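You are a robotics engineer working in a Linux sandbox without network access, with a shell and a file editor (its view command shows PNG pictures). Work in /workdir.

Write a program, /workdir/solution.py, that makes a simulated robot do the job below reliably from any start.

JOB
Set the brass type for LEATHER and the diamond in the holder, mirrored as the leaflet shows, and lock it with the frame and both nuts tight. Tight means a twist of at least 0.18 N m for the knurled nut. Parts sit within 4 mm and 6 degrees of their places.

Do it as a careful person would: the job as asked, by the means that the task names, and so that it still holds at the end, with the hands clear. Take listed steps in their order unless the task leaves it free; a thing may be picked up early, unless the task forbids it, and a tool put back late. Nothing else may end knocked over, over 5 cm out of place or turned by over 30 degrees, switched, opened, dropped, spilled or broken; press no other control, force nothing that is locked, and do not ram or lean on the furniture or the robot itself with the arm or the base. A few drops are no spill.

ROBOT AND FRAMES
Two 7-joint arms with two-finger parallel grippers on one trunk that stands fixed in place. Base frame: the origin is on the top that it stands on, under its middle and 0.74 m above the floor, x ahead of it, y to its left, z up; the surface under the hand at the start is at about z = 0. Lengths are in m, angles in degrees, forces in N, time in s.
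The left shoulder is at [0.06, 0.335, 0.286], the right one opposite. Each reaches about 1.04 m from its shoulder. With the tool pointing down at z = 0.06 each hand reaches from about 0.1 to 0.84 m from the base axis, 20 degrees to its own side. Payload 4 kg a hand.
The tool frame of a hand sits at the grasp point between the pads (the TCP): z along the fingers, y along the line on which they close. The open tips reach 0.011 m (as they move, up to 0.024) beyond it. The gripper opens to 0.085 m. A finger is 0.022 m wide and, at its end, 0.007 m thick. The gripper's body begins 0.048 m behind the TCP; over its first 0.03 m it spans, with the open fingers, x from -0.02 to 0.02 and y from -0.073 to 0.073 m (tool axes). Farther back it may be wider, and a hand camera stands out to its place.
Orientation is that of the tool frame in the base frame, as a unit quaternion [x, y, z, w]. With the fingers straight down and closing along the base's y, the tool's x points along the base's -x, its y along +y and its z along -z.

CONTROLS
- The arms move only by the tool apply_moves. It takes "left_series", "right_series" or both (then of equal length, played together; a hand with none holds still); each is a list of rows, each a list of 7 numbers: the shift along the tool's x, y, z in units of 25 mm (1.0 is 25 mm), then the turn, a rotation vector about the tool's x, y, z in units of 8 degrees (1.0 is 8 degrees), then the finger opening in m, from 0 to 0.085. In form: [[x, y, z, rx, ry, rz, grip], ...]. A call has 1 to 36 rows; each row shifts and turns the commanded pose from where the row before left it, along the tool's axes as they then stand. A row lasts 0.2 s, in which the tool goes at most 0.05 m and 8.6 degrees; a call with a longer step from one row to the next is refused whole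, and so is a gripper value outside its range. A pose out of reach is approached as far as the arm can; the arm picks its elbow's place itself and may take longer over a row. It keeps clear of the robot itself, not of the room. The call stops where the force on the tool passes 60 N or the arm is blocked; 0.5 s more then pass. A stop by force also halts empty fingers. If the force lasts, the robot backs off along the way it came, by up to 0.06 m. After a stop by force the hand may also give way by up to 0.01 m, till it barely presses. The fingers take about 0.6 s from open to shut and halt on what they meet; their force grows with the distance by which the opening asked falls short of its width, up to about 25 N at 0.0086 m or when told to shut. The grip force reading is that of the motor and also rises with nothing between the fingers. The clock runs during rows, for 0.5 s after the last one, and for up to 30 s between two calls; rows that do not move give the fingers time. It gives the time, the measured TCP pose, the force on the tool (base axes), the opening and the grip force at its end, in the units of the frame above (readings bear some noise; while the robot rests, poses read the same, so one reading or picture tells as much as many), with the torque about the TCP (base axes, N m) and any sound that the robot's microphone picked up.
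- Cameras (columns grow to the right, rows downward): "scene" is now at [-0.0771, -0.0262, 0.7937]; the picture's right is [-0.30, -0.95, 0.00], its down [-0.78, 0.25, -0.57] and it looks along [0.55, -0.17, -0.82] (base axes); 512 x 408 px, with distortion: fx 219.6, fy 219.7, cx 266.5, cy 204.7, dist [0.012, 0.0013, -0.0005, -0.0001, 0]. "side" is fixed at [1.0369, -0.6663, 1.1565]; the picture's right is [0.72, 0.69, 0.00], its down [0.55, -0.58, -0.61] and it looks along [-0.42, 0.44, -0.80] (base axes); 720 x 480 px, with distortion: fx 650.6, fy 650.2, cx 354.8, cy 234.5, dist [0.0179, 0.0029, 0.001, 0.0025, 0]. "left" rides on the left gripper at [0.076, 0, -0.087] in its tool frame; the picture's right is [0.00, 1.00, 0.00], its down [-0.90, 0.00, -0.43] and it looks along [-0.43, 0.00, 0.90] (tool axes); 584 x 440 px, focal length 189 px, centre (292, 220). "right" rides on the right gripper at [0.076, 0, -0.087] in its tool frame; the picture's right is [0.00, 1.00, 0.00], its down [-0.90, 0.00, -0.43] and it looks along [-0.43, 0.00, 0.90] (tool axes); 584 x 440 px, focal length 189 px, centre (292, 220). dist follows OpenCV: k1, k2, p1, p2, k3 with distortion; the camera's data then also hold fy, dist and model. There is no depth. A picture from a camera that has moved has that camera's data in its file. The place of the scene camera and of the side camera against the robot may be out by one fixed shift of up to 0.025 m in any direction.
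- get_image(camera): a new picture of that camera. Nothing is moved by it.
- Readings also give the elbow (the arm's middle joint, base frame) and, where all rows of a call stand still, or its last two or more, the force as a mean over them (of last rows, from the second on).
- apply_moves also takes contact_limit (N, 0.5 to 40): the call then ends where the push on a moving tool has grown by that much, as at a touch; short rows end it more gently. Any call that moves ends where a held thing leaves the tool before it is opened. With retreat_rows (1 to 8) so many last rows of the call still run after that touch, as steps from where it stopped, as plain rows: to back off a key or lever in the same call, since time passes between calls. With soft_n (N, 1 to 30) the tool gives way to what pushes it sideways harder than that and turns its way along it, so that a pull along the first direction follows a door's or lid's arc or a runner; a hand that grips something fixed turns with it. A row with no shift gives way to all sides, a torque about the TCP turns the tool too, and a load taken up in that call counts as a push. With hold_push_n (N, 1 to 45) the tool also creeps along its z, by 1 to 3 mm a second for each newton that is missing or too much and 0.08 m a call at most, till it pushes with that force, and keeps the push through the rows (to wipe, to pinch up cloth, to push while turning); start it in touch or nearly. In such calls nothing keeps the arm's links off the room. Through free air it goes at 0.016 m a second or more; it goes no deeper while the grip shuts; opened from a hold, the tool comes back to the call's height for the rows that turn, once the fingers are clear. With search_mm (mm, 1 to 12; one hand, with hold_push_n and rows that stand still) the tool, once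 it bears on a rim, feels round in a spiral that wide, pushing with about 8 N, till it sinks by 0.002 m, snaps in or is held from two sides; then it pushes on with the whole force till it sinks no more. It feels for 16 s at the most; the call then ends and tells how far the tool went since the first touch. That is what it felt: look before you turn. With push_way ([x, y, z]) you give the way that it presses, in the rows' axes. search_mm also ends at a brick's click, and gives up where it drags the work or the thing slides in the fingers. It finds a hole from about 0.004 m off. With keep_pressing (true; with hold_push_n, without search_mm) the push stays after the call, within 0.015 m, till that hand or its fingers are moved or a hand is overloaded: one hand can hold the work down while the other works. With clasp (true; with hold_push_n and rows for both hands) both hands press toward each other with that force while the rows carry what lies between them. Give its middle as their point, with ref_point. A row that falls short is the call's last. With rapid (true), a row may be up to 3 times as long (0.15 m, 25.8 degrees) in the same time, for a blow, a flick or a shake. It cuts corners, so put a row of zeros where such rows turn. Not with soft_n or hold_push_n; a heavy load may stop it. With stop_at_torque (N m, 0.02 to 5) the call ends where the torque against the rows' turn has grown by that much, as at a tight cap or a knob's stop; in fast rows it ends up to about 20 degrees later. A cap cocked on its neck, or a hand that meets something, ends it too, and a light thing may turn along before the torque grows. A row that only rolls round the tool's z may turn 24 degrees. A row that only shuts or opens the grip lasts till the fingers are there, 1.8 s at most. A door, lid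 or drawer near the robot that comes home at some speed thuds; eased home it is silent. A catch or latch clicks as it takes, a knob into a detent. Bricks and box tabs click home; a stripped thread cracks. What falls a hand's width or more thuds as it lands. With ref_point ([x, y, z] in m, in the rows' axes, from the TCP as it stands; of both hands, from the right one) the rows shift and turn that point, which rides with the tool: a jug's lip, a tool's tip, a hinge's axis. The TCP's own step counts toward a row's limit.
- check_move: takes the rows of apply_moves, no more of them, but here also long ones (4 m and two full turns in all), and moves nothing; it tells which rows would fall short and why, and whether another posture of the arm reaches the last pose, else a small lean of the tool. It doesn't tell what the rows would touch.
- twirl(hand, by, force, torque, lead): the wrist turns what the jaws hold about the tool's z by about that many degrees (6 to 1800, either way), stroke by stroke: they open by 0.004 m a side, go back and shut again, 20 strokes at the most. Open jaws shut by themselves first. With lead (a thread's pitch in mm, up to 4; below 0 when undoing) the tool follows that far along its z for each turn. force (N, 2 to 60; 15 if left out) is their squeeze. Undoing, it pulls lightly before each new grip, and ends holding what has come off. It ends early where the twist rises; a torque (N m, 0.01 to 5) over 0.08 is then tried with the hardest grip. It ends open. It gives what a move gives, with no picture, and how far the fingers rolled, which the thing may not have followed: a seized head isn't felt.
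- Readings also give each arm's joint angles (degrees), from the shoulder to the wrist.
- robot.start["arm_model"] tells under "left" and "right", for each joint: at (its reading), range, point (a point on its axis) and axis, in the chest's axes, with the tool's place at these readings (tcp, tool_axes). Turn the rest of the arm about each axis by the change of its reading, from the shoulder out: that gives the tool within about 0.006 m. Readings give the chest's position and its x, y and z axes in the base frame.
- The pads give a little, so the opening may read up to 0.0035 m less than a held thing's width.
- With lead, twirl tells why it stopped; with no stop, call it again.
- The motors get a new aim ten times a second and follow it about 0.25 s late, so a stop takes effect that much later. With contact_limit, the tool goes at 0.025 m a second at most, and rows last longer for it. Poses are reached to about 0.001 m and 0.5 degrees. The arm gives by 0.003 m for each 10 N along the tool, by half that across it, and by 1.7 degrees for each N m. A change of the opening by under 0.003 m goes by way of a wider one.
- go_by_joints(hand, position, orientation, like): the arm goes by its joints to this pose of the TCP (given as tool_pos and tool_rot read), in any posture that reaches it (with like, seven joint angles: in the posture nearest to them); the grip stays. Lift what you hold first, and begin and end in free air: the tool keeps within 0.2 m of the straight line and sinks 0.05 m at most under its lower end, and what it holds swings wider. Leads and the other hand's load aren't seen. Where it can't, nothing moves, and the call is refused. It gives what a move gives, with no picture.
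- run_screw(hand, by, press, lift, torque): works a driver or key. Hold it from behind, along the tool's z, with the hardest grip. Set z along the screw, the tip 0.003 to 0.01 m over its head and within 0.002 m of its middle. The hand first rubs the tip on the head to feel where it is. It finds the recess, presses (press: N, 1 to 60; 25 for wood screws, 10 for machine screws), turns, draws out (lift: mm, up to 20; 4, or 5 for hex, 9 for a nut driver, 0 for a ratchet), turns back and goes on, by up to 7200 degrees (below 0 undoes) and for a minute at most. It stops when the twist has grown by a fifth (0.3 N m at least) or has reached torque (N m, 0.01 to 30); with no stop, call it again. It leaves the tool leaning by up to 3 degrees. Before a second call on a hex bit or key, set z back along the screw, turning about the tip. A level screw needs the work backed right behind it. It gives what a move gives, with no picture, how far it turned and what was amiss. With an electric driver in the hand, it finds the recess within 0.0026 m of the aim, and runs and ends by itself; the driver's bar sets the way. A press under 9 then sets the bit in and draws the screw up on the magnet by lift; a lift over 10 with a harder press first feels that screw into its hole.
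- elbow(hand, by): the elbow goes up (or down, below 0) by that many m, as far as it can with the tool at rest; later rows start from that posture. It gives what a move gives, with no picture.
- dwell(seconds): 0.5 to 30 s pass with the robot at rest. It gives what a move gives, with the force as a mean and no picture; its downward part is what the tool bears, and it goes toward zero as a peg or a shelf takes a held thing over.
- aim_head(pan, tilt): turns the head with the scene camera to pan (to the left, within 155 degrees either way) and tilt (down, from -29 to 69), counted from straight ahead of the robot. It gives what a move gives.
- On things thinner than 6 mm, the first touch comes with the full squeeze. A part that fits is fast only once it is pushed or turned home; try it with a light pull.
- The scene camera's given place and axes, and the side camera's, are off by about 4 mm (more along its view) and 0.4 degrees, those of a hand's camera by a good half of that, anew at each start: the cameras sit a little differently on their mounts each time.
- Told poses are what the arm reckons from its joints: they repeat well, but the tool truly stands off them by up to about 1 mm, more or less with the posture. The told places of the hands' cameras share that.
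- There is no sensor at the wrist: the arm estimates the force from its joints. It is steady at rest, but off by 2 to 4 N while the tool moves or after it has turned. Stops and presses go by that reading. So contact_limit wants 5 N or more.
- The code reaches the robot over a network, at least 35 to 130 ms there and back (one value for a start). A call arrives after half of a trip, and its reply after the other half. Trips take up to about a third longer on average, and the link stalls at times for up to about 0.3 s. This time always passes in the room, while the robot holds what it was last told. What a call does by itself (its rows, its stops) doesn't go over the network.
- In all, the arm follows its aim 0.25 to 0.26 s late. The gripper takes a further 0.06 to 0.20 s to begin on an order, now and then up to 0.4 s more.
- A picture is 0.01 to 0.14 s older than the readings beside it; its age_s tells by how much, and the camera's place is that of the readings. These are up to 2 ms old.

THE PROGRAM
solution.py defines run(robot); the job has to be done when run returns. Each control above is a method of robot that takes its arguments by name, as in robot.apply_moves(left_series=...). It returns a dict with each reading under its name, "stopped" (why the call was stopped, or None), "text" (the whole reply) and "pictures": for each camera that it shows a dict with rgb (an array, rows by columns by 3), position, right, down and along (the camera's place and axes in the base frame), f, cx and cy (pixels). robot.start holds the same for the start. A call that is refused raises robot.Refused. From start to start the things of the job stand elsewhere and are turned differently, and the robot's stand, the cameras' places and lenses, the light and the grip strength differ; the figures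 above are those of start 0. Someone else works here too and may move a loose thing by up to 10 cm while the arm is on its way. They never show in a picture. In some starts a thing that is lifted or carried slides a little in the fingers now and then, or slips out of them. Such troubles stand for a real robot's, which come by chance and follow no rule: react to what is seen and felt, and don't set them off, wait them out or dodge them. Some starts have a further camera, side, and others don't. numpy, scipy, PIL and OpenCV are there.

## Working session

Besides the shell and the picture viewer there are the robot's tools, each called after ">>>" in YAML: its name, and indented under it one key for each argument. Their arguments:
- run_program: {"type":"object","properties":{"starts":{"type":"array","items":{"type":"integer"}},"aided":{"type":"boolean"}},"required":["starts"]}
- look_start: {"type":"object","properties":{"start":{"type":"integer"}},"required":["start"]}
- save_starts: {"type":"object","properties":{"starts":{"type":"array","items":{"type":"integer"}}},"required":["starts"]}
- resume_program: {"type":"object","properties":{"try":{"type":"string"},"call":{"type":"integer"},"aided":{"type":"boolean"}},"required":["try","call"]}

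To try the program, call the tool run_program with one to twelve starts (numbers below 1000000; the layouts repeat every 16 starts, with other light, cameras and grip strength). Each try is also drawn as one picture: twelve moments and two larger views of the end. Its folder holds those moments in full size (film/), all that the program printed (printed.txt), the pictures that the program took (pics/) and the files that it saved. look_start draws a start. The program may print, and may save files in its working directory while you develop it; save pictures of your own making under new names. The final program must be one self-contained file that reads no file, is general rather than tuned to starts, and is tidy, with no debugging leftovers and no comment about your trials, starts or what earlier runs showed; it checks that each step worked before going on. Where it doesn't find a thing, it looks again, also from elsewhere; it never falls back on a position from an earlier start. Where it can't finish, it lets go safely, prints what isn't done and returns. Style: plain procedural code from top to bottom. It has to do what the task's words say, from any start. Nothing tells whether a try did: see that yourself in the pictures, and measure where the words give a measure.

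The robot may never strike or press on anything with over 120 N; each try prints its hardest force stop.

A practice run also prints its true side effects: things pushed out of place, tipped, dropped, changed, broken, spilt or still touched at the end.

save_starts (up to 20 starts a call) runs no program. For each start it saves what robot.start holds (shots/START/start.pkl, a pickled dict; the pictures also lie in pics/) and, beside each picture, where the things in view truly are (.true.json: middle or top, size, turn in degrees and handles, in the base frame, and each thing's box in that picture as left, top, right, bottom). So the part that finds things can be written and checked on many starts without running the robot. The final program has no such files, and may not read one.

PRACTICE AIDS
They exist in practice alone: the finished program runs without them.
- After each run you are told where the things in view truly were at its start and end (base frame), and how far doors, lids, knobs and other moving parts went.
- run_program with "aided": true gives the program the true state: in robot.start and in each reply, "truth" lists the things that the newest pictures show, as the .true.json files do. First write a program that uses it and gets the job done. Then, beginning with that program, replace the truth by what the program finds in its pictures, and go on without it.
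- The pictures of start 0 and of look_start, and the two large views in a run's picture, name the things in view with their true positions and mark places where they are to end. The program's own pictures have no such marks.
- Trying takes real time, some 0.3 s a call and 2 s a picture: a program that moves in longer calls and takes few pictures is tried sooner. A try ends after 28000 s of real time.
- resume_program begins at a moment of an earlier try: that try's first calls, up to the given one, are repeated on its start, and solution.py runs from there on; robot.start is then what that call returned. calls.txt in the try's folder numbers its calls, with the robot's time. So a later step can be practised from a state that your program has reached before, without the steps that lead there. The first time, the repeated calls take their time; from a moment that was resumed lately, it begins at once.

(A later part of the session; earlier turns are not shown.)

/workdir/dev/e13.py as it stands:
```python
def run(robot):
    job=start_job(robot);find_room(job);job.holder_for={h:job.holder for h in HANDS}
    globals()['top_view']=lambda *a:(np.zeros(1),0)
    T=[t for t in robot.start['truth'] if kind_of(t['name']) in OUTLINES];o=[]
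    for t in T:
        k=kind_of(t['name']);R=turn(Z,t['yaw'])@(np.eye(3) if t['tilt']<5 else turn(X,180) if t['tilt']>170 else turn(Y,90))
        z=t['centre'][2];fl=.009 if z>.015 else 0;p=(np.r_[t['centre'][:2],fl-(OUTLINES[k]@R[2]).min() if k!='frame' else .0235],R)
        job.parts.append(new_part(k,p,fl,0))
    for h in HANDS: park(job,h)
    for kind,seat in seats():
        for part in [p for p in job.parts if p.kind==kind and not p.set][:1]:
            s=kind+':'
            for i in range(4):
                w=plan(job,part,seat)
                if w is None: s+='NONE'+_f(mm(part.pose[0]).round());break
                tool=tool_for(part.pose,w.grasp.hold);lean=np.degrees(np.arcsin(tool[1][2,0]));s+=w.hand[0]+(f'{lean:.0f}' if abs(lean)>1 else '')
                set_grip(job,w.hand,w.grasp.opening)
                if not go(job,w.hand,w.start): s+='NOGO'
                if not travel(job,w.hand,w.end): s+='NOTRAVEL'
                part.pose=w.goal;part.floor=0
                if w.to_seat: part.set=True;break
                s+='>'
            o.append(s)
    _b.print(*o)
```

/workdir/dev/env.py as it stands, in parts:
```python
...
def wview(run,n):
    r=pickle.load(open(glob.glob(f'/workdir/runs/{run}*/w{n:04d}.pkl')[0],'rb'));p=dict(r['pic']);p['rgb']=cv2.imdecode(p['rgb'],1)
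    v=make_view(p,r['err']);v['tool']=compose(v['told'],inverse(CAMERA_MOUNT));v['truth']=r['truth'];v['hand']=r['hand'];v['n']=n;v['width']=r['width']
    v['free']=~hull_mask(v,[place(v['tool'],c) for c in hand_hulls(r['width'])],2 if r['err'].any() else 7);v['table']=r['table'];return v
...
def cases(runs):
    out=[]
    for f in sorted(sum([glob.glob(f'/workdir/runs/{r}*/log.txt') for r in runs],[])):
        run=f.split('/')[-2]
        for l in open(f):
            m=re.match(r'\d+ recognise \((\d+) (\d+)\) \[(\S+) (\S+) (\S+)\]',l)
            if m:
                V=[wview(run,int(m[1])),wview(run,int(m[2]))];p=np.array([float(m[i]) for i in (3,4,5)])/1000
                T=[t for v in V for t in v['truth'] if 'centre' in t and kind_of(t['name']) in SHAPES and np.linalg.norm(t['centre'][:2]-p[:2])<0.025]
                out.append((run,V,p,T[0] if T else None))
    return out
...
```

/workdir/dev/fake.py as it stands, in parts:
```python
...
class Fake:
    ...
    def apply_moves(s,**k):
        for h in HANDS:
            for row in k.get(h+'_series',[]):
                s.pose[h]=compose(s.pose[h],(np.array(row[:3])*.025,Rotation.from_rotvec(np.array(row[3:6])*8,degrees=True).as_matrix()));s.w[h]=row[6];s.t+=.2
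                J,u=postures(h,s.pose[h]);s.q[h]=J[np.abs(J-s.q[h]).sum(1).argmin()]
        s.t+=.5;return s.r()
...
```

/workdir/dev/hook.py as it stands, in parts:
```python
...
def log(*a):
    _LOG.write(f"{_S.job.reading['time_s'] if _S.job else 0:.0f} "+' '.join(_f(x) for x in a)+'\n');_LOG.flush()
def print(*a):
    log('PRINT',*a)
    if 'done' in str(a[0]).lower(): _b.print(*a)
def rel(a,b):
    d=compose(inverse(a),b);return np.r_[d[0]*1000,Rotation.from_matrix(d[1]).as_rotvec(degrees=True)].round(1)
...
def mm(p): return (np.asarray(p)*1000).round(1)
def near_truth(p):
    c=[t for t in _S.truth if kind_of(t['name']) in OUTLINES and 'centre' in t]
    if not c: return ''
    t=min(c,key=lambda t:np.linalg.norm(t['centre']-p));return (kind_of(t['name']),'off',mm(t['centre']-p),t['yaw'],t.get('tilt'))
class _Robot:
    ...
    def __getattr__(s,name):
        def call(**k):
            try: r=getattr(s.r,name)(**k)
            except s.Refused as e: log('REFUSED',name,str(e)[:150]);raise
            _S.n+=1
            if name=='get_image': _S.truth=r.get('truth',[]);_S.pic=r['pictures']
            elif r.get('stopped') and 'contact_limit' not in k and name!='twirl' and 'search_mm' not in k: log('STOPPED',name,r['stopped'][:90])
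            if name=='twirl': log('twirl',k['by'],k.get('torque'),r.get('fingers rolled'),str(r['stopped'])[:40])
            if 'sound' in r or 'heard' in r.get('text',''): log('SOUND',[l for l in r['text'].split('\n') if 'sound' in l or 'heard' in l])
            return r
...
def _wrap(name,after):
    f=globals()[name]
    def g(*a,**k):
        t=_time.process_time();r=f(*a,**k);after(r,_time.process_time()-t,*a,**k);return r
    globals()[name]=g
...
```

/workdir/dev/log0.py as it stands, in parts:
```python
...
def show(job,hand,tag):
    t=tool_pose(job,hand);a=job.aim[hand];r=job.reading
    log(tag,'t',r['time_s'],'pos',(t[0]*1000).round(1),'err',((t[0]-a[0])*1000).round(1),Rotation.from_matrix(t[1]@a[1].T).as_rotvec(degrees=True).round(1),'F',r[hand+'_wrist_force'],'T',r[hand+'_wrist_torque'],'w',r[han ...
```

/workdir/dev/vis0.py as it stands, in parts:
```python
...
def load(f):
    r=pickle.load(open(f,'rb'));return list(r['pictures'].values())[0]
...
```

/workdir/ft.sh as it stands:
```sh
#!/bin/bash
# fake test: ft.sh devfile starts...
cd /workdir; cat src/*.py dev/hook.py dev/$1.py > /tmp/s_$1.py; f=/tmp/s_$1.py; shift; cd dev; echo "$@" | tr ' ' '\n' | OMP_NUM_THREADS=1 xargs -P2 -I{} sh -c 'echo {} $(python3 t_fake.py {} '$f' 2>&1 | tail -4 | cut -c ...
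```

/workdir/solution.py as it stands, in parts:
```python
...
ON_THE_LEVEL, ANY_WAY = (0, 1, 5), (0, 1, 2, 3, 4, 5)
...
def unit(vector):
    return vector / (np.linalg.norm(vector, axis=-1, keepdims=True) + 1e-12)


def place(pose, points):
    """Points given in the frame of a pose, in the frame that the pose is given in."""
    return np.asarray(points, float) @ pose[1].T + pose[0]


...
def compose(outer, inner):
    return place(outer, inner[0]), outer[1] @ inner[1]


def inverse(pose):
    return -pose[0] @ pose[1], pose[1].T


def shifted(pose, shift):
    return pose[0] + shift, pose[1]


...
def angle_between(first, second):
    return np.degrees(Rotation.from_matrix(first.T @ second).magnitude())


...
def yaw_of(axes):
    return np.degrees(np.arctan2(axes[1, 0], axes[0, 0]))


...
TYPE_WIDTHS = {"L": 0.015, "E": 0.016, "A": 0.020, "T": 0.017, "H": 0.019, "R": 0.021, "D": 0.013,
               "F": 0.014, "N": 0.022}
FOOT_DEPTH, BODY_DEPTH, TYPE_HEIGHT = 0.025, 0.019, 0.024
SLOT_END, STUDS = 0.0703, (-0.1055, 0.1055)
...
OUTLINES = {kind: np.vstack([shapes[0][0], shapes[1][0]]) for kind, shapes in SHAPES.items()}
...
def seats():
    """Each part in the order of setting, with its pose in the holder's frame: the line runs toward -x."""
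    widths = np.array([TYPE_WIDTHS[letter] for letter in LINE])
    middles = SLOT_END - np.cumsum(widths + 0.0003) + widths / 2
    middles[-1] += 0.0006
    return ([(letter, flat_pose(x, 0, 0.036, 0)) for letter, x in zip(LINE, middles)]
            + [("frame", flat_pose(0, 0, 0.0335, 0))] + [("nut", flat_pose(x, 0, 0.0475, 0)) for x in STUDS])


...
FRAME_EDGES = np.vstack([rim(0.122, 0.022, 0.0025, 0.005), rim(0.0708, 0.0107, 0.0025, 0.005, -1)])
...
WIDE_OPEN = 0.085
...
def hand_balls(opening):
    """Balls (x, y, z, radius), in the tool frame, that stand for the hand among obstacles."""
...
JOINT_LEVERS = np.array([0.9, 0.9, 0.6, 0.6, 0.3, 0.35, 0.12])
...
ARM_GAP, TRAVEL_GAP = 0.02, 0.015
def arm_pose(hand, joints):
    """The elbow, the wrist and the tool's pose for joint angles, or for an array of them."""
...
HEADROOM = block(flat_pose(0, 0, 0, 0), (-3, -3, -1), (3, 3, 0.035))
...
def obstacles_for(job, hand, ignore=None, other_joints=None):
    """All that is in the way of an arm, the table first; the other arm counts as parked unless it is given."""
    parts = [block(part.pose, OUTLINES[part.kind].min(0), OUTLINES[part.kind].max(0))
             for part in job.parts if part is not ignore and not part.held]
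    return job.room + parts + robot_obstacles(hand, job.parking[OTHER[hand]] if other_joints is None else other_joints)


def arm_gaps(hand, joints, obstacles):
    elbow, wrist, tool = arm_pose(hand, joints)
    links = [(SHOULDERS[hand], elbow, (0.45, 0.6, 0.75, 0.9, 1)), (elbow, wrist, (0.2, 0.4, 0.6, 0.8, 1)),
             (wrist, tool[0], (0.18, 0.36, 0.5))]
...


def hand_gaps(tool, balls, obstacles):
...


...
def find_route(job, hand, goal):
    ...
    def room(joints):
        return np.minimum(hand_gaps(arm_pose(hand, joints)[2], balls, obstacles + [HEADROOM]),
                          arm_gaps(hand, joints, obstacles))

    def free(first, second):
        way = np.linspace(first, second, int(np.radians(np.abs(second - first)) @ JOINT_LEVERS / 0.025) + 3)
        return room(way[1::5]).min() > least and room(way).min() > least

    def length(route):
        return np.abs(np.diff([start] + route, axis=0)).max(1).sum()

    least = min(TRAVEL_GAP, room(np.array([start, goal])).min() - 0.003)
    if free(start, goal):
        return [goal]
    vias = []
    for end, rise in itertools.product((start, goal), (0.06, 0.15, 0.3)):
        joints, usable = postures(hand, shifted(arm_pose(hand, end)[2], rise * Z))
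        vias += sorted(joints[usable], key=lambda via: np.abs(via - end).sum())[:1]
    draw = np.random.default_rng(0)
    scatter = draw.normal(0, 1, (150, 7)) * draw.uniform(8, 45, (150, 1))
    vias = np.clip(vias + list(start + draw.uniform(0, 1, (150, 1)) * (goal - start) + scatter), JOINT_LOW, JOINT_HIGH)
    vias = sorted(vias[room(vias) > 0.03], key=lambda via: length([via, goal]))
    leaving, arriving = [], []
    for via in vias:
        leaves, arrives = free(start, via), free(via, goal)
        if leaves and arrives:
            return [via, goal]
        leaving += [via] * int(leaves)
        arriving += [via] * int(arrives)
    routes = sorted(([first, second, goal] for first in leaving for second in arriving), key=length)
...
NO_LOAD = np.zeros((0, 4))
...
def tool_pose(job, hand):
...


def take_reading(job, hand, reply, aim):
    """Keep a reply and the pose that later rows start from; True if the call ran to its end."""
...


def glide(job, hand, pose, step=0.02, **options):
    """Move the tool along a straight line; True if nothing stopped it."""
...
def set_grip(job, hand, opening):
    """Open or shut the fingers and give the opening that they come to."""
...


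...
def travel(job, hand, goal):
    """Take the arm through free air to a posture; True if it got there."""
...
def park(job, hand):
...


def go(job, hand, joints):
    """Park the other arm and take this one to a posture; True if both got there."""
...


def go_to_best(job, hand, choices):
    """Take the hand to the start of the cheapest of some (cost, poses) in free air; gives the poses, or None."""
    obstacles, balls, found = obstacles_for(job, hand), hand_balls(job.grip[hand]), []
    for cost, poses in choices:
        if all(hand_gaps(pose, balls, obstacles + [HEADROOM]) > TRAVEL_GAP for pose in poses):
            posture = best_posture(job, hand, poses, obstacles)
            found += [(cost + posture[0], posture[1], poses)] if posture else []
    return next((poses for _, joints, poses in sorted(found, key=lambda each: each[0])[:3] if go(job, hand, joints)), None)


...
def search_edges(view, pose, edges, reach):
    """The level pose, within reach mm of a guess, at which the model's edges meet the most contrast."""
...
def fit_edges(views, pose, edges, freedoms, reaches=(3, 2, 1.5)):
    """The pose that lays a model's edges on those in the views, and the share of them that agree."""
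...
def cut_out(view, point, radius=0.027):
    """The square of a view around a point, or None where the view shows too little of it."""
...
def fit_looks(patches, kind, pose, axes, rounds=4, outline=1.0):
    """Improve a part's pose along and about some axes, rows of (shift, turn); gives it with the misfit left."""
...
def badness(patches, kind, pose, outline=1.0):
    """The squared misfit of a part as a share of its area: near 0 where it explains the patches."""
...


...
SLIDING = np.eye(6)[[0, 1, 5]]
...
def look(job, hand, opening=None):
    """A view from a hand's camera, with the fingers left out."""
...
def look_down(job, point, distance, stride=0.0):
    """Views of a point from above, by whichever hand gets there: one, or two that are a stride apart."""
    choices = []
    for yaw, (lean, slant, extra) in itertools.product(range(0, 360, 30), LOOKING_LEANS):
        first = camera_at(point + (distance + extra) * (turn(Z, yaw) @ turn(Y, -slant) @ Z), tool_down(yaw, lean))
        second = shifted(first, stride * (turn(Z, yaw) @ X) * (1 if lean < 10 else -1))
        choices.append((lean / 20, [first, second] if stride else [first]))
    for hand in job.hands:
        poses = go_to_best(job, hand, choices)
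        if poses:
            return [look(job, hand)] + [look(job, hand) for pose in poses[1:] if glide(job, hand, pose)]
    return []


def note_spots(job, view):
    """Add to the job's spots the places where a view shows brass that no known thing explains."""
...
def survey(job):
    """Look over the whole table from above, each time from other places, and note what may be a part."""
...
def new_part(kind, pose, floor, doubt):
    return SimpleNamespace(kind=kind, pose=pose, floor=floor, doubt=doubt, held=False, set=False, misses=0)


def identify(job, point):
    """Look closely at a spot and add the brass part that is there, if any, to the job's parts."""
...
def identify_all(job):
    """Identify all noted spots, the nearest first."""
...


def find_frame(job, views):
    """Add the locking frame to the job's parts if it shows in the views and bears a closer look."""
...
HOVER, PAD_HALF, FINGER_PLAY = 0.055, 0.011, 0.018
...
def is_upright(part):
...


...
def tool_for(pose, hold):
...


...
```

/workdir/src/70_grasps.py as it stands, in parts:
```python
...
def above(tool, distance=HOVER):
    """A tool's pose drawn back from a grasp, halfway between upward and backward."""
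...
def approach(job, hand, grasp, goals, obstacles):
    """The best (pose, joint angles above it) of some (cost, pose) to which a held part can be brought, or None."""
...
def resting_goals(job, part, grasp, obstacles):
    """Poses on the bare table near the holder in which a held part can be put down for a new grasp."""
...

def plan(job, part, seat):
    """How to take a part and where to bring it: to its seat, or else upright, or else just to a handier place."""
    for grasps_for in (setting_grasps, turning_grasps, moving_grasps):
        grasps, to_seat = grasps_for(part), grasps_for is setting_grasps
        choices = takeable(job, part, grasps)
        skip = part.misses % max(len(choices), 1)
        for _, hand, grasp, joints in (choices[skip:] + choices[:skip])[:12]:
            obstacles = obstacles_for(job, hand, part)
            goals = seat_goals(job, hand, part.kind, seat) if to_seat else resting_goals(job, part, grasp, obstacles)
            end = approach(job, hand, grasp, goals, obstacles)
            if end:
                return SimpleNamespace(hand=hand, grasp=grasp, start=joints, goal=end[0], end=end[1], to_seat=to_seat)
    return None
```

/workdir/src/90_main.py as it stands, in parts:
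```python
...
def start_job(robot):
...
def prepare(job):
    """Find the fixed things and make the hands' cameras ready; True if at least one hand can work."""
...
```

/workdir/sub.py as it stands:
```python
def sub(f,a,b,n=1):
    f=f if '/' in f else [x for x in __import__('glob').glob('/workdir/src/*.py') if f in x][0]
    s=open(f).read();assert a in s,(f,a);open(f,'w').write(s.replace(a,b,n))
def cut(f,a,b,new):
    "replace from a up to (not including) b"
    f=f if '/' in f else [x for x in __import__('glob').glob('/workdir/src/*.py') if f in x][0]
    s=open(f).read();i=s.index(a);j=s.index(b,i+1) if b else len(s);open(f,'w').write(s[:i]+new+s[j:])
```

```bash
cd /workdir && cat > src/80_handling.py <<'E'


# ---------------------------------------------------------------- taking, carrying and setting a part

TIGHT = 0.2
# How far above its seat a part is still clear of all, and how far above it a part that has gone in may stand.
CLEAR_HEIGHTS = {"frame": 0.024, "nut": 0.020}
SEATED_HEIGHTS = {"frame": 0.006, "nut": 0.0098}


def look_again(job, part, point):
    """Forget where a part was and look for it around a point."""
    job.parts = [other for other in job.parts if other is not part]
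    views = look_down(job, point * [1, 1, 0], 0.3)
    if part.kind == "frame":
        find_frame(job, views)
    else:
        for view in views:
            note_spots(job, view)
        identify_all(job)


def sighted(job, hand, kind, pose, outline=1.0):
    """A part's pose as it shows from just above; None if it is not about there."""
    view = look(job, hand)
    if kind == "frame":
        seen, share = fit_edges([view], search_edges(view, pose, FRAME_EDGES, 6), FRAME_EDGES, ON_THE_LEVEL)
        return seen if share > 0.5 else None
    patches = [cut_out(view, pose[0])]
    seen = fit_looks(patches, kind, pose, SLIDING[:2] if kind == "nut" else SLIDING, 6, outline)
    return seen if badness(patches, kind, seen, outline) < 0.33 and np.linalg.norm(seen[0] - pose[0]) < 0.006 else None


def seen_hold(job, hand, kind, grasp):
    """How a brass part shows between the fingers; a shift along the line of sight does not show."""
    view = look(job, hand, grasp.width)
    pose, closing = compose(view["tool"], grasp.hold), view["tool"][1][:, 1]
    across = np.cross(unit(pose[0] - view["pose"][0]), closing)
    axes = np.array([[*across, 0, 0, 0], [*closing, 0, 0, 0], [0, 0, 0, *closing]])
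    return compose(inverse(view["tool"]), fit_looks([cut_out(view, pose[0])], kind, pose, axes, 6))


def has_slid(job, hand, part, grasp):
    """Whether a brass part shows elsewhere between the fingers than when it was gripped."""
    if part.kind == "frame":
        return False
    hold = seen_hold(job, hand, part.kind, grasp)
    return np.linalg.norm(hold[0] - part.hold[0]) > 0.0015 or angle_between(hold[1], part.hold[1]) > 8


def take(job, part, way):
    """Go to a part, make sure of its place, grip it and lift it; True if it was gripped as planned."""
    hand, grasp = way.hand, way.grasp
    set_grip(job, hand, grasp.opening)
    if not go(job, hand, way.start):
        return False
    pose = sighted(job, hand, part.kind, part.pose)
    if pose:
        part.pose, tool = pose, tool_for(pose, grasp.hold)
        glide(job, hand, above(tool, 0.03))
        glide(job, hand, tool, 0.005, contact_limit=8)
        if np.linalg.norm(tool_pose(job, hand)[0] - tool[0]) < 0.003:
            part.held = abs(set_grip(job, hand, 0) - grasp.width) < (0.003 if way.to_seat else 0.009)
        if part.held:
            ends = max(OUTLINES[part.kind][:, 0].max() - 0.017, 0) * np.outer(np.linspace(-1, 1, 9), X)
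            job.load[hand] = np.c_[place(grasp.hold, ends), np.full(9, 0.024)]
            part.hold = seen_hold(job, hand, part.kind, grasp) if way.to_seat and part.kind != "frame" else grasp.hold
        else:
            set_grip(job, hand, grasp.opening)
        glide(job, hand, above(tool), 0.01)
    if not part.held:
        look_again(job, part, part.pose[0])
    return part.held


def lower(job, hand, tool):
    """Lower the hand toward a pose until it bears on something; gives how far above the pose it ends."""
    glide(job, hand, shifted(tool, -0.004 * Z), 0.002, contact_limit=6)
    return tool_pose(job, hand)[0][2] - tool[0][2]


def let_go(job, hand, part, opening):
    set_grip(job, hand, opening)
    part.held, job.load[hand] = False, NO_LOAD
    glide(job, hand, shifted(job.aim[hand], HOVER * Z))


def still_holds(job, hand):
    return set_grip(job, hand, 0) > 0.006


def put_down(job, hand, part, grasp, pose):
    """Put the held part down at a pose that it hangs over, and see how it has come to rest."""
    tool = tool_for(pose, grasp.hold)
    if glide(job, hand, shifted(tool, 0.025 * Z), 0.01, contact_limit=10) and lower(job, hand, tool) > 0.004:
        lower(job, hand, tool)
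    let_go(job, hand, part, grasp.opening)
    if part.kind == "frame":
        look_again(job, part, pose[0])
    else:
        job.parts = [other for other in job.parts if other is not part]
        identify(job, pose[0])


def put_aside(job, hand, part, grasp):
    """Bring the held part to a free place on the table, or else straight down; look for it if it has slipped out."""
    if still_holds(job, hand):
        obstacles = obstacles_for(job, hand, part)
        end = approach(job, hand, grasp, resting_goals(job, part, grasp, obstacles), obstacles)
        arrived = end and travel(job, hand, end[1])
        if still_holds(job, hand):
            hanging = compose(job.aim[hand], grasp.hold)
            below = shifted(hanging, -place(hanging, OUTLINES[part.kind])[:, 2].min() * Z)
            put_down(job, hand, part, grasp, end[0] if arrived else below)
            return
    print(f"The {NAMES[part.kind]} slipped out of the fingers.")
    part.held, job.load[hand] = False, NO_LOAD
    look_again(job, part, tool_pose(job, hand)[0])


def insert(job, hand, kind, tool):
    """Lower the held part into its seat, a type from beside it; True if it went in, else it is lifted again."""
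    clear = CLEAR_HEIGHTS.get(kind, 0.010) * Z
    aside = -0.003 * job.holder[1][:, 0] * (kind in TYPE_WIDTHS)
    seated = SEATED_HEIGHTS.get(kind, 0.0035)
    if glide(job, hand, shifted(tool, aside + clear + 0.02 * Z)):
        if glide(job, hand, shifted(tool, aside + clear), 0.005, contact_limit=6) and aside.any():
            glide(job, hand, shifted(tool, clear), 0.003, contact_limit=6)
        height = lower(job, hand, tool)
        for _ in range(3):
            if seated < height < clear[2] and still_holds(job, hand):
                reply = job.robot.apply_moves(**{hand + "_series": [[0] * 7] * 2}, hold_push_n=10, search_mm=4,
                                              push_way=(-job.aim[hand][1][2]).tolist())
                take_reading(job, hand, reply, None)
                height = tool_pose(job, hand)[0][2] - tool[0][2]
        if height < seated and job.reading[hand + "_width"] > 0.006:
            return True
    glide(job, hand, (np.append(job.aim[hand][0][:2], tool[0][2] + HOVER), job.aim[hand][1]), 0.005)
    return False


def tighten(job, hand, tool):
    """Run the nut in the hand down its stud; True once it is down and has twice withstood the twist."""
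    stops = 0
    for _ in range(10):
        take_reading(job, hand, job.robot.twirl(hand=hand, by=720, lead=1, torque=TIGHT), None)
        height = tool_pose(job, hand)[0][2] - tool[0][2]
        stops = stops + 1 if "torque asked" in (job.reading["stopped"] or "") else 0
        if stops >= 2 and height < 0.004 or height < -0.002:
            break
    take_reading(job, hand, job.robot.twirl(hand=hand, by=40, torque=0.5), None)
    return stops >= 2 and height < 0.004


def make_sure(job, part, way):
    """Let go of a part that has gone into its seat, a nut once it is tight, and check that it stays there."""
    hand, pose = way.hand, way.goal
    tight = part.kind == "nut" and tighten(job, hand, tool_for(pose, way.grasp.hold))
    let_go(job, hand, part, way.grasp.width + 0.012)
    seen = pose if tight else None if part.kind == "nut" else sighted(job, hand, part.kind, pose, 0.0)
    part.pose, part.set = pose, bool(seen) and sits_in(seen, pose)
    return part.set


def sits_in(pose, seat):
    return np.linalg.norm(pose[0] - seat[0]) < 0.0035 and angle_between(pose[1], seat[1]) < 5


def bring(job, part, seat, skip):
    """One go at a part. Gives "set" if it sits in its seat, "moved" if it was brought nearer to that, else None."""
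    way = plan(job, part, seat, skip)
    if not way or not take(job, part, way):
        return None
    hand, grasp = way.hand, way.grasp
    if travel(job, hand, way.end) and still_holds(job, hand):
        if not way.to_seat:
            put_down(job, hand, part, grasp, way.goal)
            return "moved"
        if not has_slid(job, hand, part, grasp) and insert(job, hand, part.kind, tool_for(way.goal, grasp.hold)):
            return "set" if make_sure(job, part, way) else "unsure"
    put_aside(job, hand, part, grasp)
    return None
E
cat >> src/90_main.py <<'E'


def search(job):
    """Look over the table for the parts that are not known yet."""
    survey(job)
    if all(part.kind != "frame" for part in job.parts):
        find_frame(job, job.overview)
    identify_all(job)


def part_for(job, kind):
    """The loose part that is most surely of a kind; failing an upright type, a lying one of about its width."""
    loose = [part for part in job.parts if not part.set]
    sure = [part for part in loose if part.kind == kind and (is_upright(part) or kind not in TYPE_WIDTHS)]
    if sure or kind not in TYPE_WIDTHS:
        return min(sure, key=lambda part: part.doubt, default=None)
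    lying = [part for part in loose if part.kind in TYPE_WIDTHS and not is_upright(part)]
    return min(lying, key=lambda part: abs(TYPE_WIDTHS[part.kind] - TYPE_WIDTHS[kind]), default=None)


def fill_seat(job, kind, seat):
    """Find a part of a kind and set it, in as many goes as that takes; True once it sits."""
    failures = searches = 0
    for _ in range(16):
        part = part_for(job, kind)
        if part:
            outcome = bring(job, part, seat, failures // 2)
            if outcome in ("set", "unsure"):
                if outcome == "unsure": part.set = True; print("UNSURE", kind)
                return True
            failures += outcome is None
        elif searches < 3:
            searches += 1
            search(job)
    return False


def run(robot):
    job = start_job(robot)
    if not prepare(job):
        print("Nothing is done: the holder and the leaflet were not found.")
        return
    left = seats()
    while left and fill_seat(job, *left[0]):
        left.pop(0)
    for hand in job.hands:
        park(job, hand)
    print("Not done: " + ", ".join(NAMES[kind] for kind, _ in left) if left else "Done: the type is set and locked.")
E
python3 - <<'E'
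from sub import *
sub('70_grasps','def plan(job, part, seat):\n    """How to take a part and where to bring it: to its seat, or else upright, or else just to a handier place."""',
'''def plan(job, part, seat, skip):
    """How to take a part and where to bring it: to its seat, or else upright, or else just to a handier place.

    So many of the best grasps as skip says are tried last.
    """''')
sub('70_grasps','''        skip = part.misses % max(len(choices), 1)
        for _, hand, grasp, joints in (choices[skip:] + choices[:skip])[:12]:''','''        first = skip % max(len(choices), 1)
        for _, hand, grasp, joints in (choices[first:] + choices[:first])[:12]:''')
sub('65_looking','held=False, set=False, misses=0)','held=False, hold=None, set=False)')
sub('20_model','FOOT_DEPTH, BODY_DEPTH, TYPE_HEIGHT = 0.025, 0.019, 0.024','''NAMES = {**{letter: "letter " + letter for letter in TYPE_WIDTHS}, "D": "diamond", "frame": "frame", "nut": "nut"}
FOOT_DEPTH, BODY_DEPTH = 0.025, 0.019''')
sub('20_model','    middles[-1] += 0.0006\n','    middles[[0, -1]] += -0.001, 0.0006\n')
# separate margins for arm, hand and headroom
sub('40_arms','''        return np.minimum(hand_gaps(arm_pose(hand, joints)[2], balls, obstacles + [HEADROOM]),
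                          arm_gaps(hand, joints, obstacles))

    def free(first, second):
        way = np.linspace(first, second, int(np.radians(np.abs(second - first)) @ JOINT_LEVERS / 0.025) + 3)
        return room(way[1::5]).min() > least and room(way).min() > least
''','''        tool = arm_pose(hand, joints)[2]
        return np.stack([arm_gaps(hand, joints, obstacles), hand_gaps(tool, balls, obstacles),
                         hand_gaps(tool, balls, [HEADROOM])], -1)

    def free(first, second):
        way = np.linspace(first, second, int(np.radians(np.abs(second - first)) @ JOINT_LEVERS / 0.025) + 3)
        return (room(way[1::5]) > least).all() and (room(way) > least).all()
''')
sub('40_arms','least = min(TRAVEL_GAP, room(np.array([start, goal])).min() - 0.003)','least = np.minimum(TRAVEL_GAP, room(np.array([start, goal])).min(0) - 0.003)')
sub('40_arms','vias[room(vias) > 0.03]','vias[room(vias).min(1) > 0.03]')
sub('45_moves','hand_balls(job.grip[hand]), []','hand_balls(WIDE_OPEN), []')
sub('65_looking','''        if poses:
            return [look''','''        if poses:
            if job.grip[hand] < WIDE_OPEN:
                set_grip(job, hand, WIDE_OPEN)
            return [look''')
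sub('./dev/e13.py','plan(job,part,seat)','plan(job,part,seat,0)')
sub('./dev/env.py',r"""m=re.match(r'\d+ recognise \((\d+) (\d+)\) \[(\S+) (\S+) (\S+)\]',l)""",r"""m=re.match(r'\d+ recognise \(([\d ]+)()\) \[(\S+) (\S+) (\S+)\]',l)""")
sub('./dev/env.py',"V=[wview(run,int(m[1])),wview(run,int(m[2]))]","V=[wview(run,int(n)) for n in m[1].split()]")
E
cat >> dev/hook.py <<'E'
def _before(name,before):
    f=globals()[name]
    def g(*a,**k):
        before(*a,**k);return f(*a,**k)
    globals()[name]=g
def _lean(R): return round(float(np.degrees(np.arcsin(R[2,0]))))
_wrap('plan',lambda w,dt,job,part,seat,skip:log('== plan',part.kind,mm(part.pose[0]),'skip',skip,w and (w.hand,'seat' if w.to_seat else 'turn' if w.grasp.turned is not None else 'move','lean',_lean(tool_for(part.pose,w.grasp.hold)[1]),'to',mm(w.goal[0])),'cpu',dt))
_wrap('badness',lambda r,dt,*a:setattr(_S,'bad',r))
_wrap('fit_edges',lambda r,dt,*a:setattr(_S,'bad',r[1]))
_wrap('sighted',lambda r,dt,job,hand,kind,pose,outline=1:log('sighted',_S.n,kind,'seat' if outline==0 else '',rel(pose,r) if r else 'NONE',_S.bad,near_truth((r or pose)[0])))
def _held(r,dt,job,hand,kind,grasp):
    log('seen_hold',_S.n,rel(grasp.hold,r),'w',job.reading[hand+'_width']*1000,near_truth(compose(tool_pose(job,hand),grasp.hold)[0]))
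_wrap('seen_hold',_held)
_wrap('has_slid',lambda r,dt,job,hand,part,g:(r and log('SLID'),part.kind=='frame' and (look(job,hand,g.width),log('frame over',_S.n,near_truth(compose(tool_pose(job,hand),g.hold)[0])))))
_wrap('take',lambda r,dt,job,part,way:r or log('TAKE FAILED'))
_wrap('lower',lambda r,dt,job,hand,tool:log('lower',mm(tool_pose(job,hand)[0]-tool[0]),'stop' if job.reading['stopped'] else '',job.reading[hand+'_wrist_force']))
_wrap('insert',lambda r,dt,job,hand,kind,tool:log('insert','ok' if r else 'FAILED',mm(tool_pose(job,hand)[0]-tool[0])))
_before('put_aside',lambda job,*a:log('PUT ASIDE'))
_before('look_again',lambda job,part,p:log('LOOK AGAIN',part.kind,mm(p)))
def _tight(r,dt,job,hand,tool):
    look(job,hand);log('tighten',r,mm(tool_pose(job,hand)[0]-tool[0]),near_truth(tool[0]-0.024*Z))
_wrap('tighten',_tight)
_wrap('prepare',lambda r,dt,job:r and log('holder',mm(job.holder[0]),yaw_of(job.holder[1]),job.hands))
_run=run
def run(robot):
    try: _run(robot)
    except Exception: log(_tb.format_exc());raise
    log('end cpu',_time.process_time(),'calls',_S.n)
E
python3 - <<'E'
from sub import *
sub('./dev/hook.py',"            if name=='twirl':","            if 'search_mm' in k: log('SEARCH',[l for l in r['text'].split('\\n') if not l.startswith(('left','right','chest','head','time'))][:2])\n            if name=='twirl':")
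E
./build.sh dev/hook.py && ./ft.sh e13 2 10 && grep -n "TYPE_HEIGHT\|misses" src/*; python3 -m pyflakes solution.py 2>&1 | head
```

```text
1514 solution.py
2 L:l E:r A:r T:l H:r E:r R:r30>r D:r frame:l42 nut:r nut:r cpu 1.7211289405822754
10 L:l E:l A:l T:l H:l E:l R:l D:l30>l frame:l nut:l nut:r cpu 1.9179141521453857
python3.13: No module named pyflakes
```

>>> run_program:
  starts: [32,33,34,35,36,37,38,39]
  aided: true

```text
start 32: the program ran to its end; ended at 1124 s after 443 calls; force stops 0; side effects: none; picture: runs/017_start32/film.png
truly, at the start (base frame, m): letter l type middle [0.457, 0.032, 0.012], turned -116.0 degrees; letter e type middle [0.267, -0.296, 0.012], turned -114.0 degrees; letter a type middle [0.164, 0.033, 0.021], turned -6.0 degrees; letter t type middle [0.472, -0.179, 0.012], turned 156.0 degrees; letter h type middle [0.49, -0.122, 0.012], turned -7.0 degrees; letter e type middle [0.228, 0.167, 0.012], turned -50.0 degrees; letter r type middle [0.316, -0.138, 0.012], turned -178.0 degrees; diamond type middle [0.389, 0.099, 0.012], turned 61.0 degrees; locking frame middle [0.806, -0.092, 0.024], turned 98.0 degrees; knurled nut middle [0.665, 0.058, 0.012], turned 111.0 degrees; knurled nut middle [0.903, 0.013, 0.021], turned 6.0 degrees; leaflet middle [0.618, 0.264, 0.133], turned -7.0 degrees; type board middle [0.2, -0.012, 0.005], turned 0.0 degrees; letter n type middle [0.174, -0.074, 0.021], turned -2.0 degrees; letter f type middle [0.122, -0.012, 0.021], turned 5.0 degrees
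truly, at the end (base frame, m): letter l type middle [0.562, -0.042, 0.036], turned 0.0 degrees; letter e type middle [0.547, -0.042, 0.036], turned 0.0 degrees; letter a type middle [0.529, -0.043, 0.036], turned 0.0 degrees; letter t type middle [0.51, -0.043, 0.036], turned 0.0 degrees; letter h type middle [0.491, -0.042, 0.036], turned 180.0 degrees; letter e type middle [0.474, -0.042, 0.036], turned 0.0 degrees; letter r type middle [0.455, -0.042, 0.036], turned 0.0 degrees; diamond type middle [0.438, -0.042, 0.036], turned 0.0 degrees; locking frame middle [0.5, -0.043, 0.035], turned -180.0 degrees; knurled nut middle [0.605, -0.042, 0.048], turned 52.0 degrees; knurled nut middle [0.395, -0.042, 0.048], turned 37.0 degrees
Done: the type is set and locked.

start 33: the program ran to its end; ended at 1150 s after 481 calls; force stops 0; side effects: none; picture: runs/017_start33/film.png
truly, at the start (base frame, m): letter l type middle [0.303, -0.009, 0.021], turned 22.0 degrees; letter e type middle [0.126, -0.105, 0.021], turned -82.0 degrees; letter a type middle [0.551, 0.053, 0.012], turned 99.0 degrees; letter t type middle [0.12, 0.102, 0.012], turned -89.0 degrees; letter h type middle [0.347, -0.106, 0.012], turned -73.0 degrees; letter e type middle [0.52, -0.188, 0.012], turned 54.0 degrees; letter r type middle [0.551, -0.133, 0.012], turned 77.0 degrees; diamond type middle [0.421, 0.07, 0.012], turned 121.0 degrees; locking frame middle [0.735, 0.045, 0.024], turned 82.0 degrees; knurled nut middle [0.786, -0.02, 0.021], turned -151.0 degrees; knurled nut middle [0.949, -0.108, 0.012], turned 107.0 degrees; leaflet middle [0.48, 0.316, 0.133], turned -2.0 degrees; type board middle [0.203, -0.05, 0.005], turned 1.0 degrees
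truly, at the end (base frame, m): letter l type middle [0.562, -0.043, 0.036], turned 0.0 degrees; letter e type middle [0.547, -0.042, 0.036], turned 0.0 degrees; letter a type middle [0.529, -0.042, 0.036], turned 0.0 degrees; letter t type middle [0.51, -0.043, 0.036], turned 0.0 degrees; letter h type middle [0.492, -0.042, 0.036], turned -180.0 degrees; letter e type middle [0.475, -0.042, 0.036], turned 0.0 degrees; letter r type middle [0.456, -0.043, 0.036], turned 0.0 degrees; diamond type middle [0.439, -0.043, 0.036], turned -180.0 degrees; locking frame middle [0.501, -0.042, 0.035], turned 0.0 degrees; knurled nut middle [0.395, -0.042, 0.048], turned -85.0 degrees; knurled nut middle [0.605, -0.042, 0.048], turned 169.0 degrees
Done: the type is set and locked.

start 34: the program ran to its end; ended at 745 s after 441 calls; force stops 0; side effects: none; picture: runs/017_start34/film.png
truly, at the start (base frame, m): letter l type middle [0.01, -0.125, 0.012], turned -74.0 degrees; letter e type middle [0.412, 0.099, 0.012], turned 151.0 degrees; letter a type middle [0.176, 0.213, 0.012], turned -110.0 degrees; letter t type middle [0.16, -0.198, 0.012], turned -95.0 degrees; letter h type middle [0.217, 0.134, 0.012], turned -167.0 degrees; letter e type middle [0.175, 0.034, 0.021], turned 156.0 degrees; letter r type middle [0.09, 0.032, 0.021], turned -105.0 degrees; diamond type middle [0.506, 0.122, 0.012], turned 97.0 degrees; locking frame middle [0.802, -0.08, 0.024], turned 101.0 degrees; knurled nut middle [0.558, 0.158, 0.012], turned 17.0 degrees; knurled nut middle [0.559, 0.08, 0.012], turned -144.0 degrees; leaflet middle [0.49, 0.311, 0.133], turned 2.0 degrees; letter n type middle [0.169, -0.082, 0.021], turned 0.0 degrees
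truly, at the end (base frame, m): letter l type middle [0.562, -0.043, 0.036], turned 0.0 degrees; letter e type middle [0.475, -0.042, 0.036], turned 0.0 degrees; letter a type middle [0.529, -0.042, 0.036], turned 0.0 degrees; letter t type middle [0.51, -0.043, 0.036], turned 0.0 degrees; letter h type middle [0.492, -0.042, 0.036], turned -180.0 degrees; letter e type middle [0.547, -0.042, 0.036], turned 0.0 degrees; letter r type middle [0.456, -0.043, 0.036], turned 0.0 degrees; diamond type middle [0.439, -0.042, 0.036], turned 0.0 degrees; locking frame middle [0.764, -0.064, 0.012], turned 156.0 degrees; knurled nut middle [0.558, 0.158, 0.012], turned 17.0 degrees; knurled nut middle [0.559, 0.08, 0.012], turned -144.0 degrees
Not done: frame, nut, nut

start 35: the program ran to its end; ended at 1626 s after 672 calls; force stops 0; side effects: none; picture: runs/017_start35/film.png
truly, at the start (base frame, m): letter l type middle [0.295, -0.209, 0.012], turned -19.0 degrees; letter e type middle [0.345, 0.054, 0.012], turned -155.0 degrees; letter a type middle [0.244, -0.203, 0.012], turned 21.0 degrees; letter t type middle [0.108, 0.08, 0.021], turned 65.0 degrees; letter h type middle [0.256, 0.158, 0.012], turned 138.0 degrees; letter e type middle [0.46, 0.111, 0.012], turned -82.0 degrees; letter r type middle [0.435, -0.163, 0.012], turned 143.0 degrees; diamond type middle [0.053, -0.124, 0.012], turned 161.0 degrees; locking frame middle [0.791, -0.005, 0.024], turned 101.0 degrees; knurled nut middle [0.594, 0.176, 0.012], turned -33.0 degrees; knurled nut middle [0.659, -0.171, 0.012], turned -69.0 degrees; leaflet middle [0.434, 0.323, 0.133], turned -3.0 degrees; letter n type middle [0.174, -0.074, 0.021], turned -2.0 degrees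; type board middle [0.2, -0.012, 0.005], turned 0.0 degrees
truly, at the end (base frame, m): letter l type middle [0.562, -0.042, 0.036], turned 0.0 degrees; letter e type middle [0.547, -0.042, 0.036], turned 0.0 degrees; letter a type middle [0.529, -0.042, 0.036], turned 0.0 degrees; letter t type middle [0.51, -0.042, 0.036], turned 0.0 degrees; letter h type middle [0.492, -0.042, 0.036], turned 0.0 degrees; letter e type middle [0.475, -0.042, 0.036], turned 0.0 degrees; letter r type middle [0.456, -0.043, 0.036], turned 0.0 degrees; diamond type middle [0.439, -0.043, 0.036], turned 0.0 degrees; locking frame middle [0.499, -0.043, 0.035], turned 180.0 degrees; knurled nut middle [0.605, -0.042, 0.048], turned -75.0 degrees; knurled nut middle [0.395, -0.042, 0.048], turned 104.0 degrees
Done: the type is set and locked.

start 36: the program ran to its end; ended at 1406 s after 591 calls; force stops 0; side effects: none; picture: runs/017_start36/film.png
truly, at the start (base frame, m): letter l type middle [0.281, -0.131, 0.008], turned 63.0 degrees; letter e type middle [0.194, -0.171, 0.012], turned -127.0 degrees; letter a type middle [0.55, 0.034, 0.012], turned -147.0 degrees; letter t type middle [0.134, 0.046, 0.021], turned 114.0 degrees; letter h type middle [0.455, 0.096, 0.012], turned -77.0 degrees; letter e type middle [0.504, 0.101, 0.012], turned 23.0 degrees; letter r type middle [0.215, -0.236, 0.012], turned -59.0 degrees; diamond type middle [0.243, 0.19, 0.012], turned 78.0 degrees; locking frame middle [0.797, 0.028, 0.024], turned 57.0 degrees; knurled nut middle [0.518, -0.231, 0.012], turned 14.0 degrees; knurled nut middle [0.797, -0.113, 0.021], turned -18.0 degrees; leaflet middle [0.568, 0.307, 0.133], turned -4.0 degrees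; type board middle [0.2, -0.012, 0.005], turned 0.0 degrees; letter n type middle [0.174, -0.074, 0.021], turned -2.0 degrees
truly, at the end (base frame, m): letter l type middle [0.562, -0.042, 0.036], turned 0.0 degrees; letter e type middle [0.547, -0.042, 0.036], turned 0.0 degrees; letter a type middle [0.529, -0.042, 0.036], turned 0.0 degrees; letter t type middle [0.51, -0.042, 0.036], turned 0.0 degrees; letter h type middle [0.492, -0.042, 0.036], turned -180.0 degrees; letter e type middle [0.475, -0.042, 0.036], turned 0.0 degrees; letter r type middle [0.456, -0.043, 0.036], turned 0.0 degrees; diamond type middle [0.439, -0.042, 0.036], turned 0.0 degrees; locking frame middle [0.5, -0.042, 0.035], turned 0.0 degrees; knurled nut middle [0.395, -0.042, 0.048], turned 71.0 degrees; knurled nut middle [0.605, -0.042, 0.048], turned 40.0 degrees
Done: the type is set and locked.

start 37: the program ran to its end; ended at 648 s after 404 calls; force stops 0; side effects: none; picture: runs/017_start37/film.png
truly, at the start (base frame, m): letter l type middle [0.339, -0.004, 0.008], turned 130.0 degrees; letter e type middle [0.581, -0.159, 0.012], turned -20.0 degrees; letter a type middle [0.1, 0.052, 0.021], turned 150.0 degrees; letter t type middle [0.467, 0.057, 0.012], turned -138.0 degrees; letter h type middle [0.381, 0.063, 0.012], turned -147.0 degrees; letter e type middle [0.159, -0.222, 0.012], turned -117.0 degrees; letter r type middle [0.086, -0.131, 0.012], turned -156.0 degrees; diamond type middle [0.044, -0.088, 0.012], turned 177.0 degrees; locking frame middle [0.744, -0.093, 0.024], turned 99.0 degrees; knurled nut middle [0.591, -0.212, 0.012], turned -88.0 degrees; knurled nut middle [0.868, 0.082, 0.012], turned -102.0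 degrees; leaflet middle [0.492, 0.325, 0.133], turned 0.0 degrees; type board middle [0.2, -0.012, 0.005], turned 0.0 degrees; letter n type middle [0.174, -0.074, 0.021], turned -2.0 degrees; letter f type middle [0.122, -0.012, 0.021], turned 5.0 degrees; frame rest middle [0.783, -0.086, 0.011], turned 9.0 degrees
truly, at the end (base frame, m): letter l type middle [0.324, 0.004, 0.008], turned 151.0 degrees; letter e type middle [0.581, -0.159, 0.012], turned -20.0 degrees; letter a type middle [0.1, 0.052, 0.021], turned 150.0 degrees; letter t type middle [0.467, 0.057, 0.012], turned -138.0 degrees; letter h type middle [0.381, 0.063, 0.012], turned -147.0 degrees; letter e type middle [0.159, -0.222, 0.012], turned -117.0 degrees; letter r type middle [0.086, -0.131, 0.012], turned -156.0 degrees; diamond type middle [0.044, -0.088, 0.012], turned 177.0 degrees; locking frame middle [0.744, -0.093, 0.024], turned 99.0 degrees; knurled nut middle [0.591, -0.212, 0.012], turned -88.0 degrees; knurled nut middle [0.868, 0.082, 0.012], turned -102.0 degrees
Not done: letter L, letter E, letter A, letter T, letter H, letter E, letter R, diamond, frame, nut, nut

start 38: the program ran to its end; ended at 1123 s after 438 calls; force stops 0; side effects: none; picture: runs/017_start38/film.png
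truly, at the start (base frame, m): letter l type middle [0.406, -0.005, 0.012], turned 63.0 degrees; letter e type middle [0.285, -0.256, 0.012], turned 135.0 degrees; letter a type middle [0.297, 0.08, 0.021], turned -132.0 degrees; letter t type middle [-0.041, -0.116, 0.012], turned -23.0 degrees; letter h type middle [0.426, -0.115, 0.012], turned -21.0 degrees; letter e type middle [0.328, -0.327, 0.012], turned 169.0 degrees; letter r type middle [0.495, -0.118, 0.012], turned -28.0 degrees; diamond type middle [0.191, -0.151, 0.012], turned 9.0 degrees; locking frame middle [0.558, -0.512, 0.024], turned 48.0 degrees; knurled nut middle [0.566, -0.304, 0.012], turned 137.0 degrees; knurled nut middle [0.54, -0.176, 0.012], turned -73.0 degrees; leaflet middle [0.673, -0.068, 0.133], turned -50.0 degrees; frame rest middle [0.587, -0.539, 0.011], turned -42.0 degrees; type board middle [0.217, 0.038, 0.005], turned -39.0 degrees
truly, at the end (base frame, m): letter l type middle [0.439, -0.286, 0.036], turned -45.0 degrees; letter e type middle [0.377, -0.224, 0.036], turned -45.0 degrees; letter a type middle [0.415, -0.262, 0.036], turned -45.0 degrees; letter t type middle [0.402, -0.249, 0.036], turned -45.0 degrees; letter h type middle [0.389, -0.237, 0.036], turned -45.0 degrees; letter e type middle [0.428, -0.275, 0.036], turned -45.0 degrees; letter r type middle [0.364, -0.21, 0.036], turned -44.0 degrees; diamond type middle [0.351, -0.199, 0.036], turned -46.0 degrees; locking frame middle [0.395, -0.241, 0.035], turned -45.0 degrees; knurled nut middle [0.32, -0.168, 0.048], turned -178.0 degrees; knurled nut middle [0.469, -0.316, 0.048], turned -56.0 degrees
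Done: the type is set and locked.

start 39: the program ran to its end; ended at 1270 s after 479 calls; force stops 0; side effects: none; picture: runs/017_start39/film.png
truly, at the start (base frame, m): letter l type middle [0.237, -0.189, 0.012], turned -169.0 degrees; letter e type middle [0.474, 0.063, 0.012], turned 69.0 degrees; letter a type middle [0.146, 0.123, 0.01], turned -122.0 degrees; letter t type middle [0.5, -0.138, 0.012], turned -80.0 degrees; letter h type middle [0.387, -0.256, 0.012], turned 35.0 degrees; letter e type middle [0.197, 0.034, 0.021], turned -92.0 degrees; letter r type middle [0.316, 0.235, 0.012], turned -40.0 degrees; diamond type middle [0.402, 0.045, 0.012], turned -84.0 degrees; locking frame middle [0.805, -0.077, 0.024], turned 75.0 degrees; knurled nut middle [0.644, 0.099, 0.012], turned -107.0 degrees; knurled nut middle [0.614, -0.142, 0.012], turned -113.0 degrees; leaflet middle [0.577, 0.273, 0.133], turned 1.0 degrees; type board middle [0.206, 0.004, 0.005], turned -4.0 degrees; letter n type middle [0.175, -0.057, 0.021], turned -6.0 degrees; letter f type middle [0.128, 0.009, 0.021], turned 1.0 degrees
truly, at the end (base frame, m): letter l type middle [0.562, -0.042, 0.036], turned 0.0 degrees; letter e type middle [0.475, -0.042, 0.036], turned 0.0 degrees; letter a type middle [0.529, -0.042, 0.036], turned 0.0 degrees; letter t type middle [0.51, -0.042, 0.036], turned 0.0 degrees; letter h type middle [0.492, -0.042, 0.036], turned 0.0 degrees; letter e type middle [0.547, -0.042, 0.036], turned 0.0 degrees; letter r type middle [0.456, -0.042, 0.036], turned 0.0 degrees; diamond type middle [0.439, -0.042, 0.036], turned 179.0 degrees; locking frame middle [0.501, -0.041, 0.035], turned 0.0 degrees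; knurled nut middle [0.605, -0.042, 0.048], turned -167.0 degrees; knurled nut middle [0.395, -0.042, 0.048], turned -25.0 degrees
Done: the type is set and locked.
```

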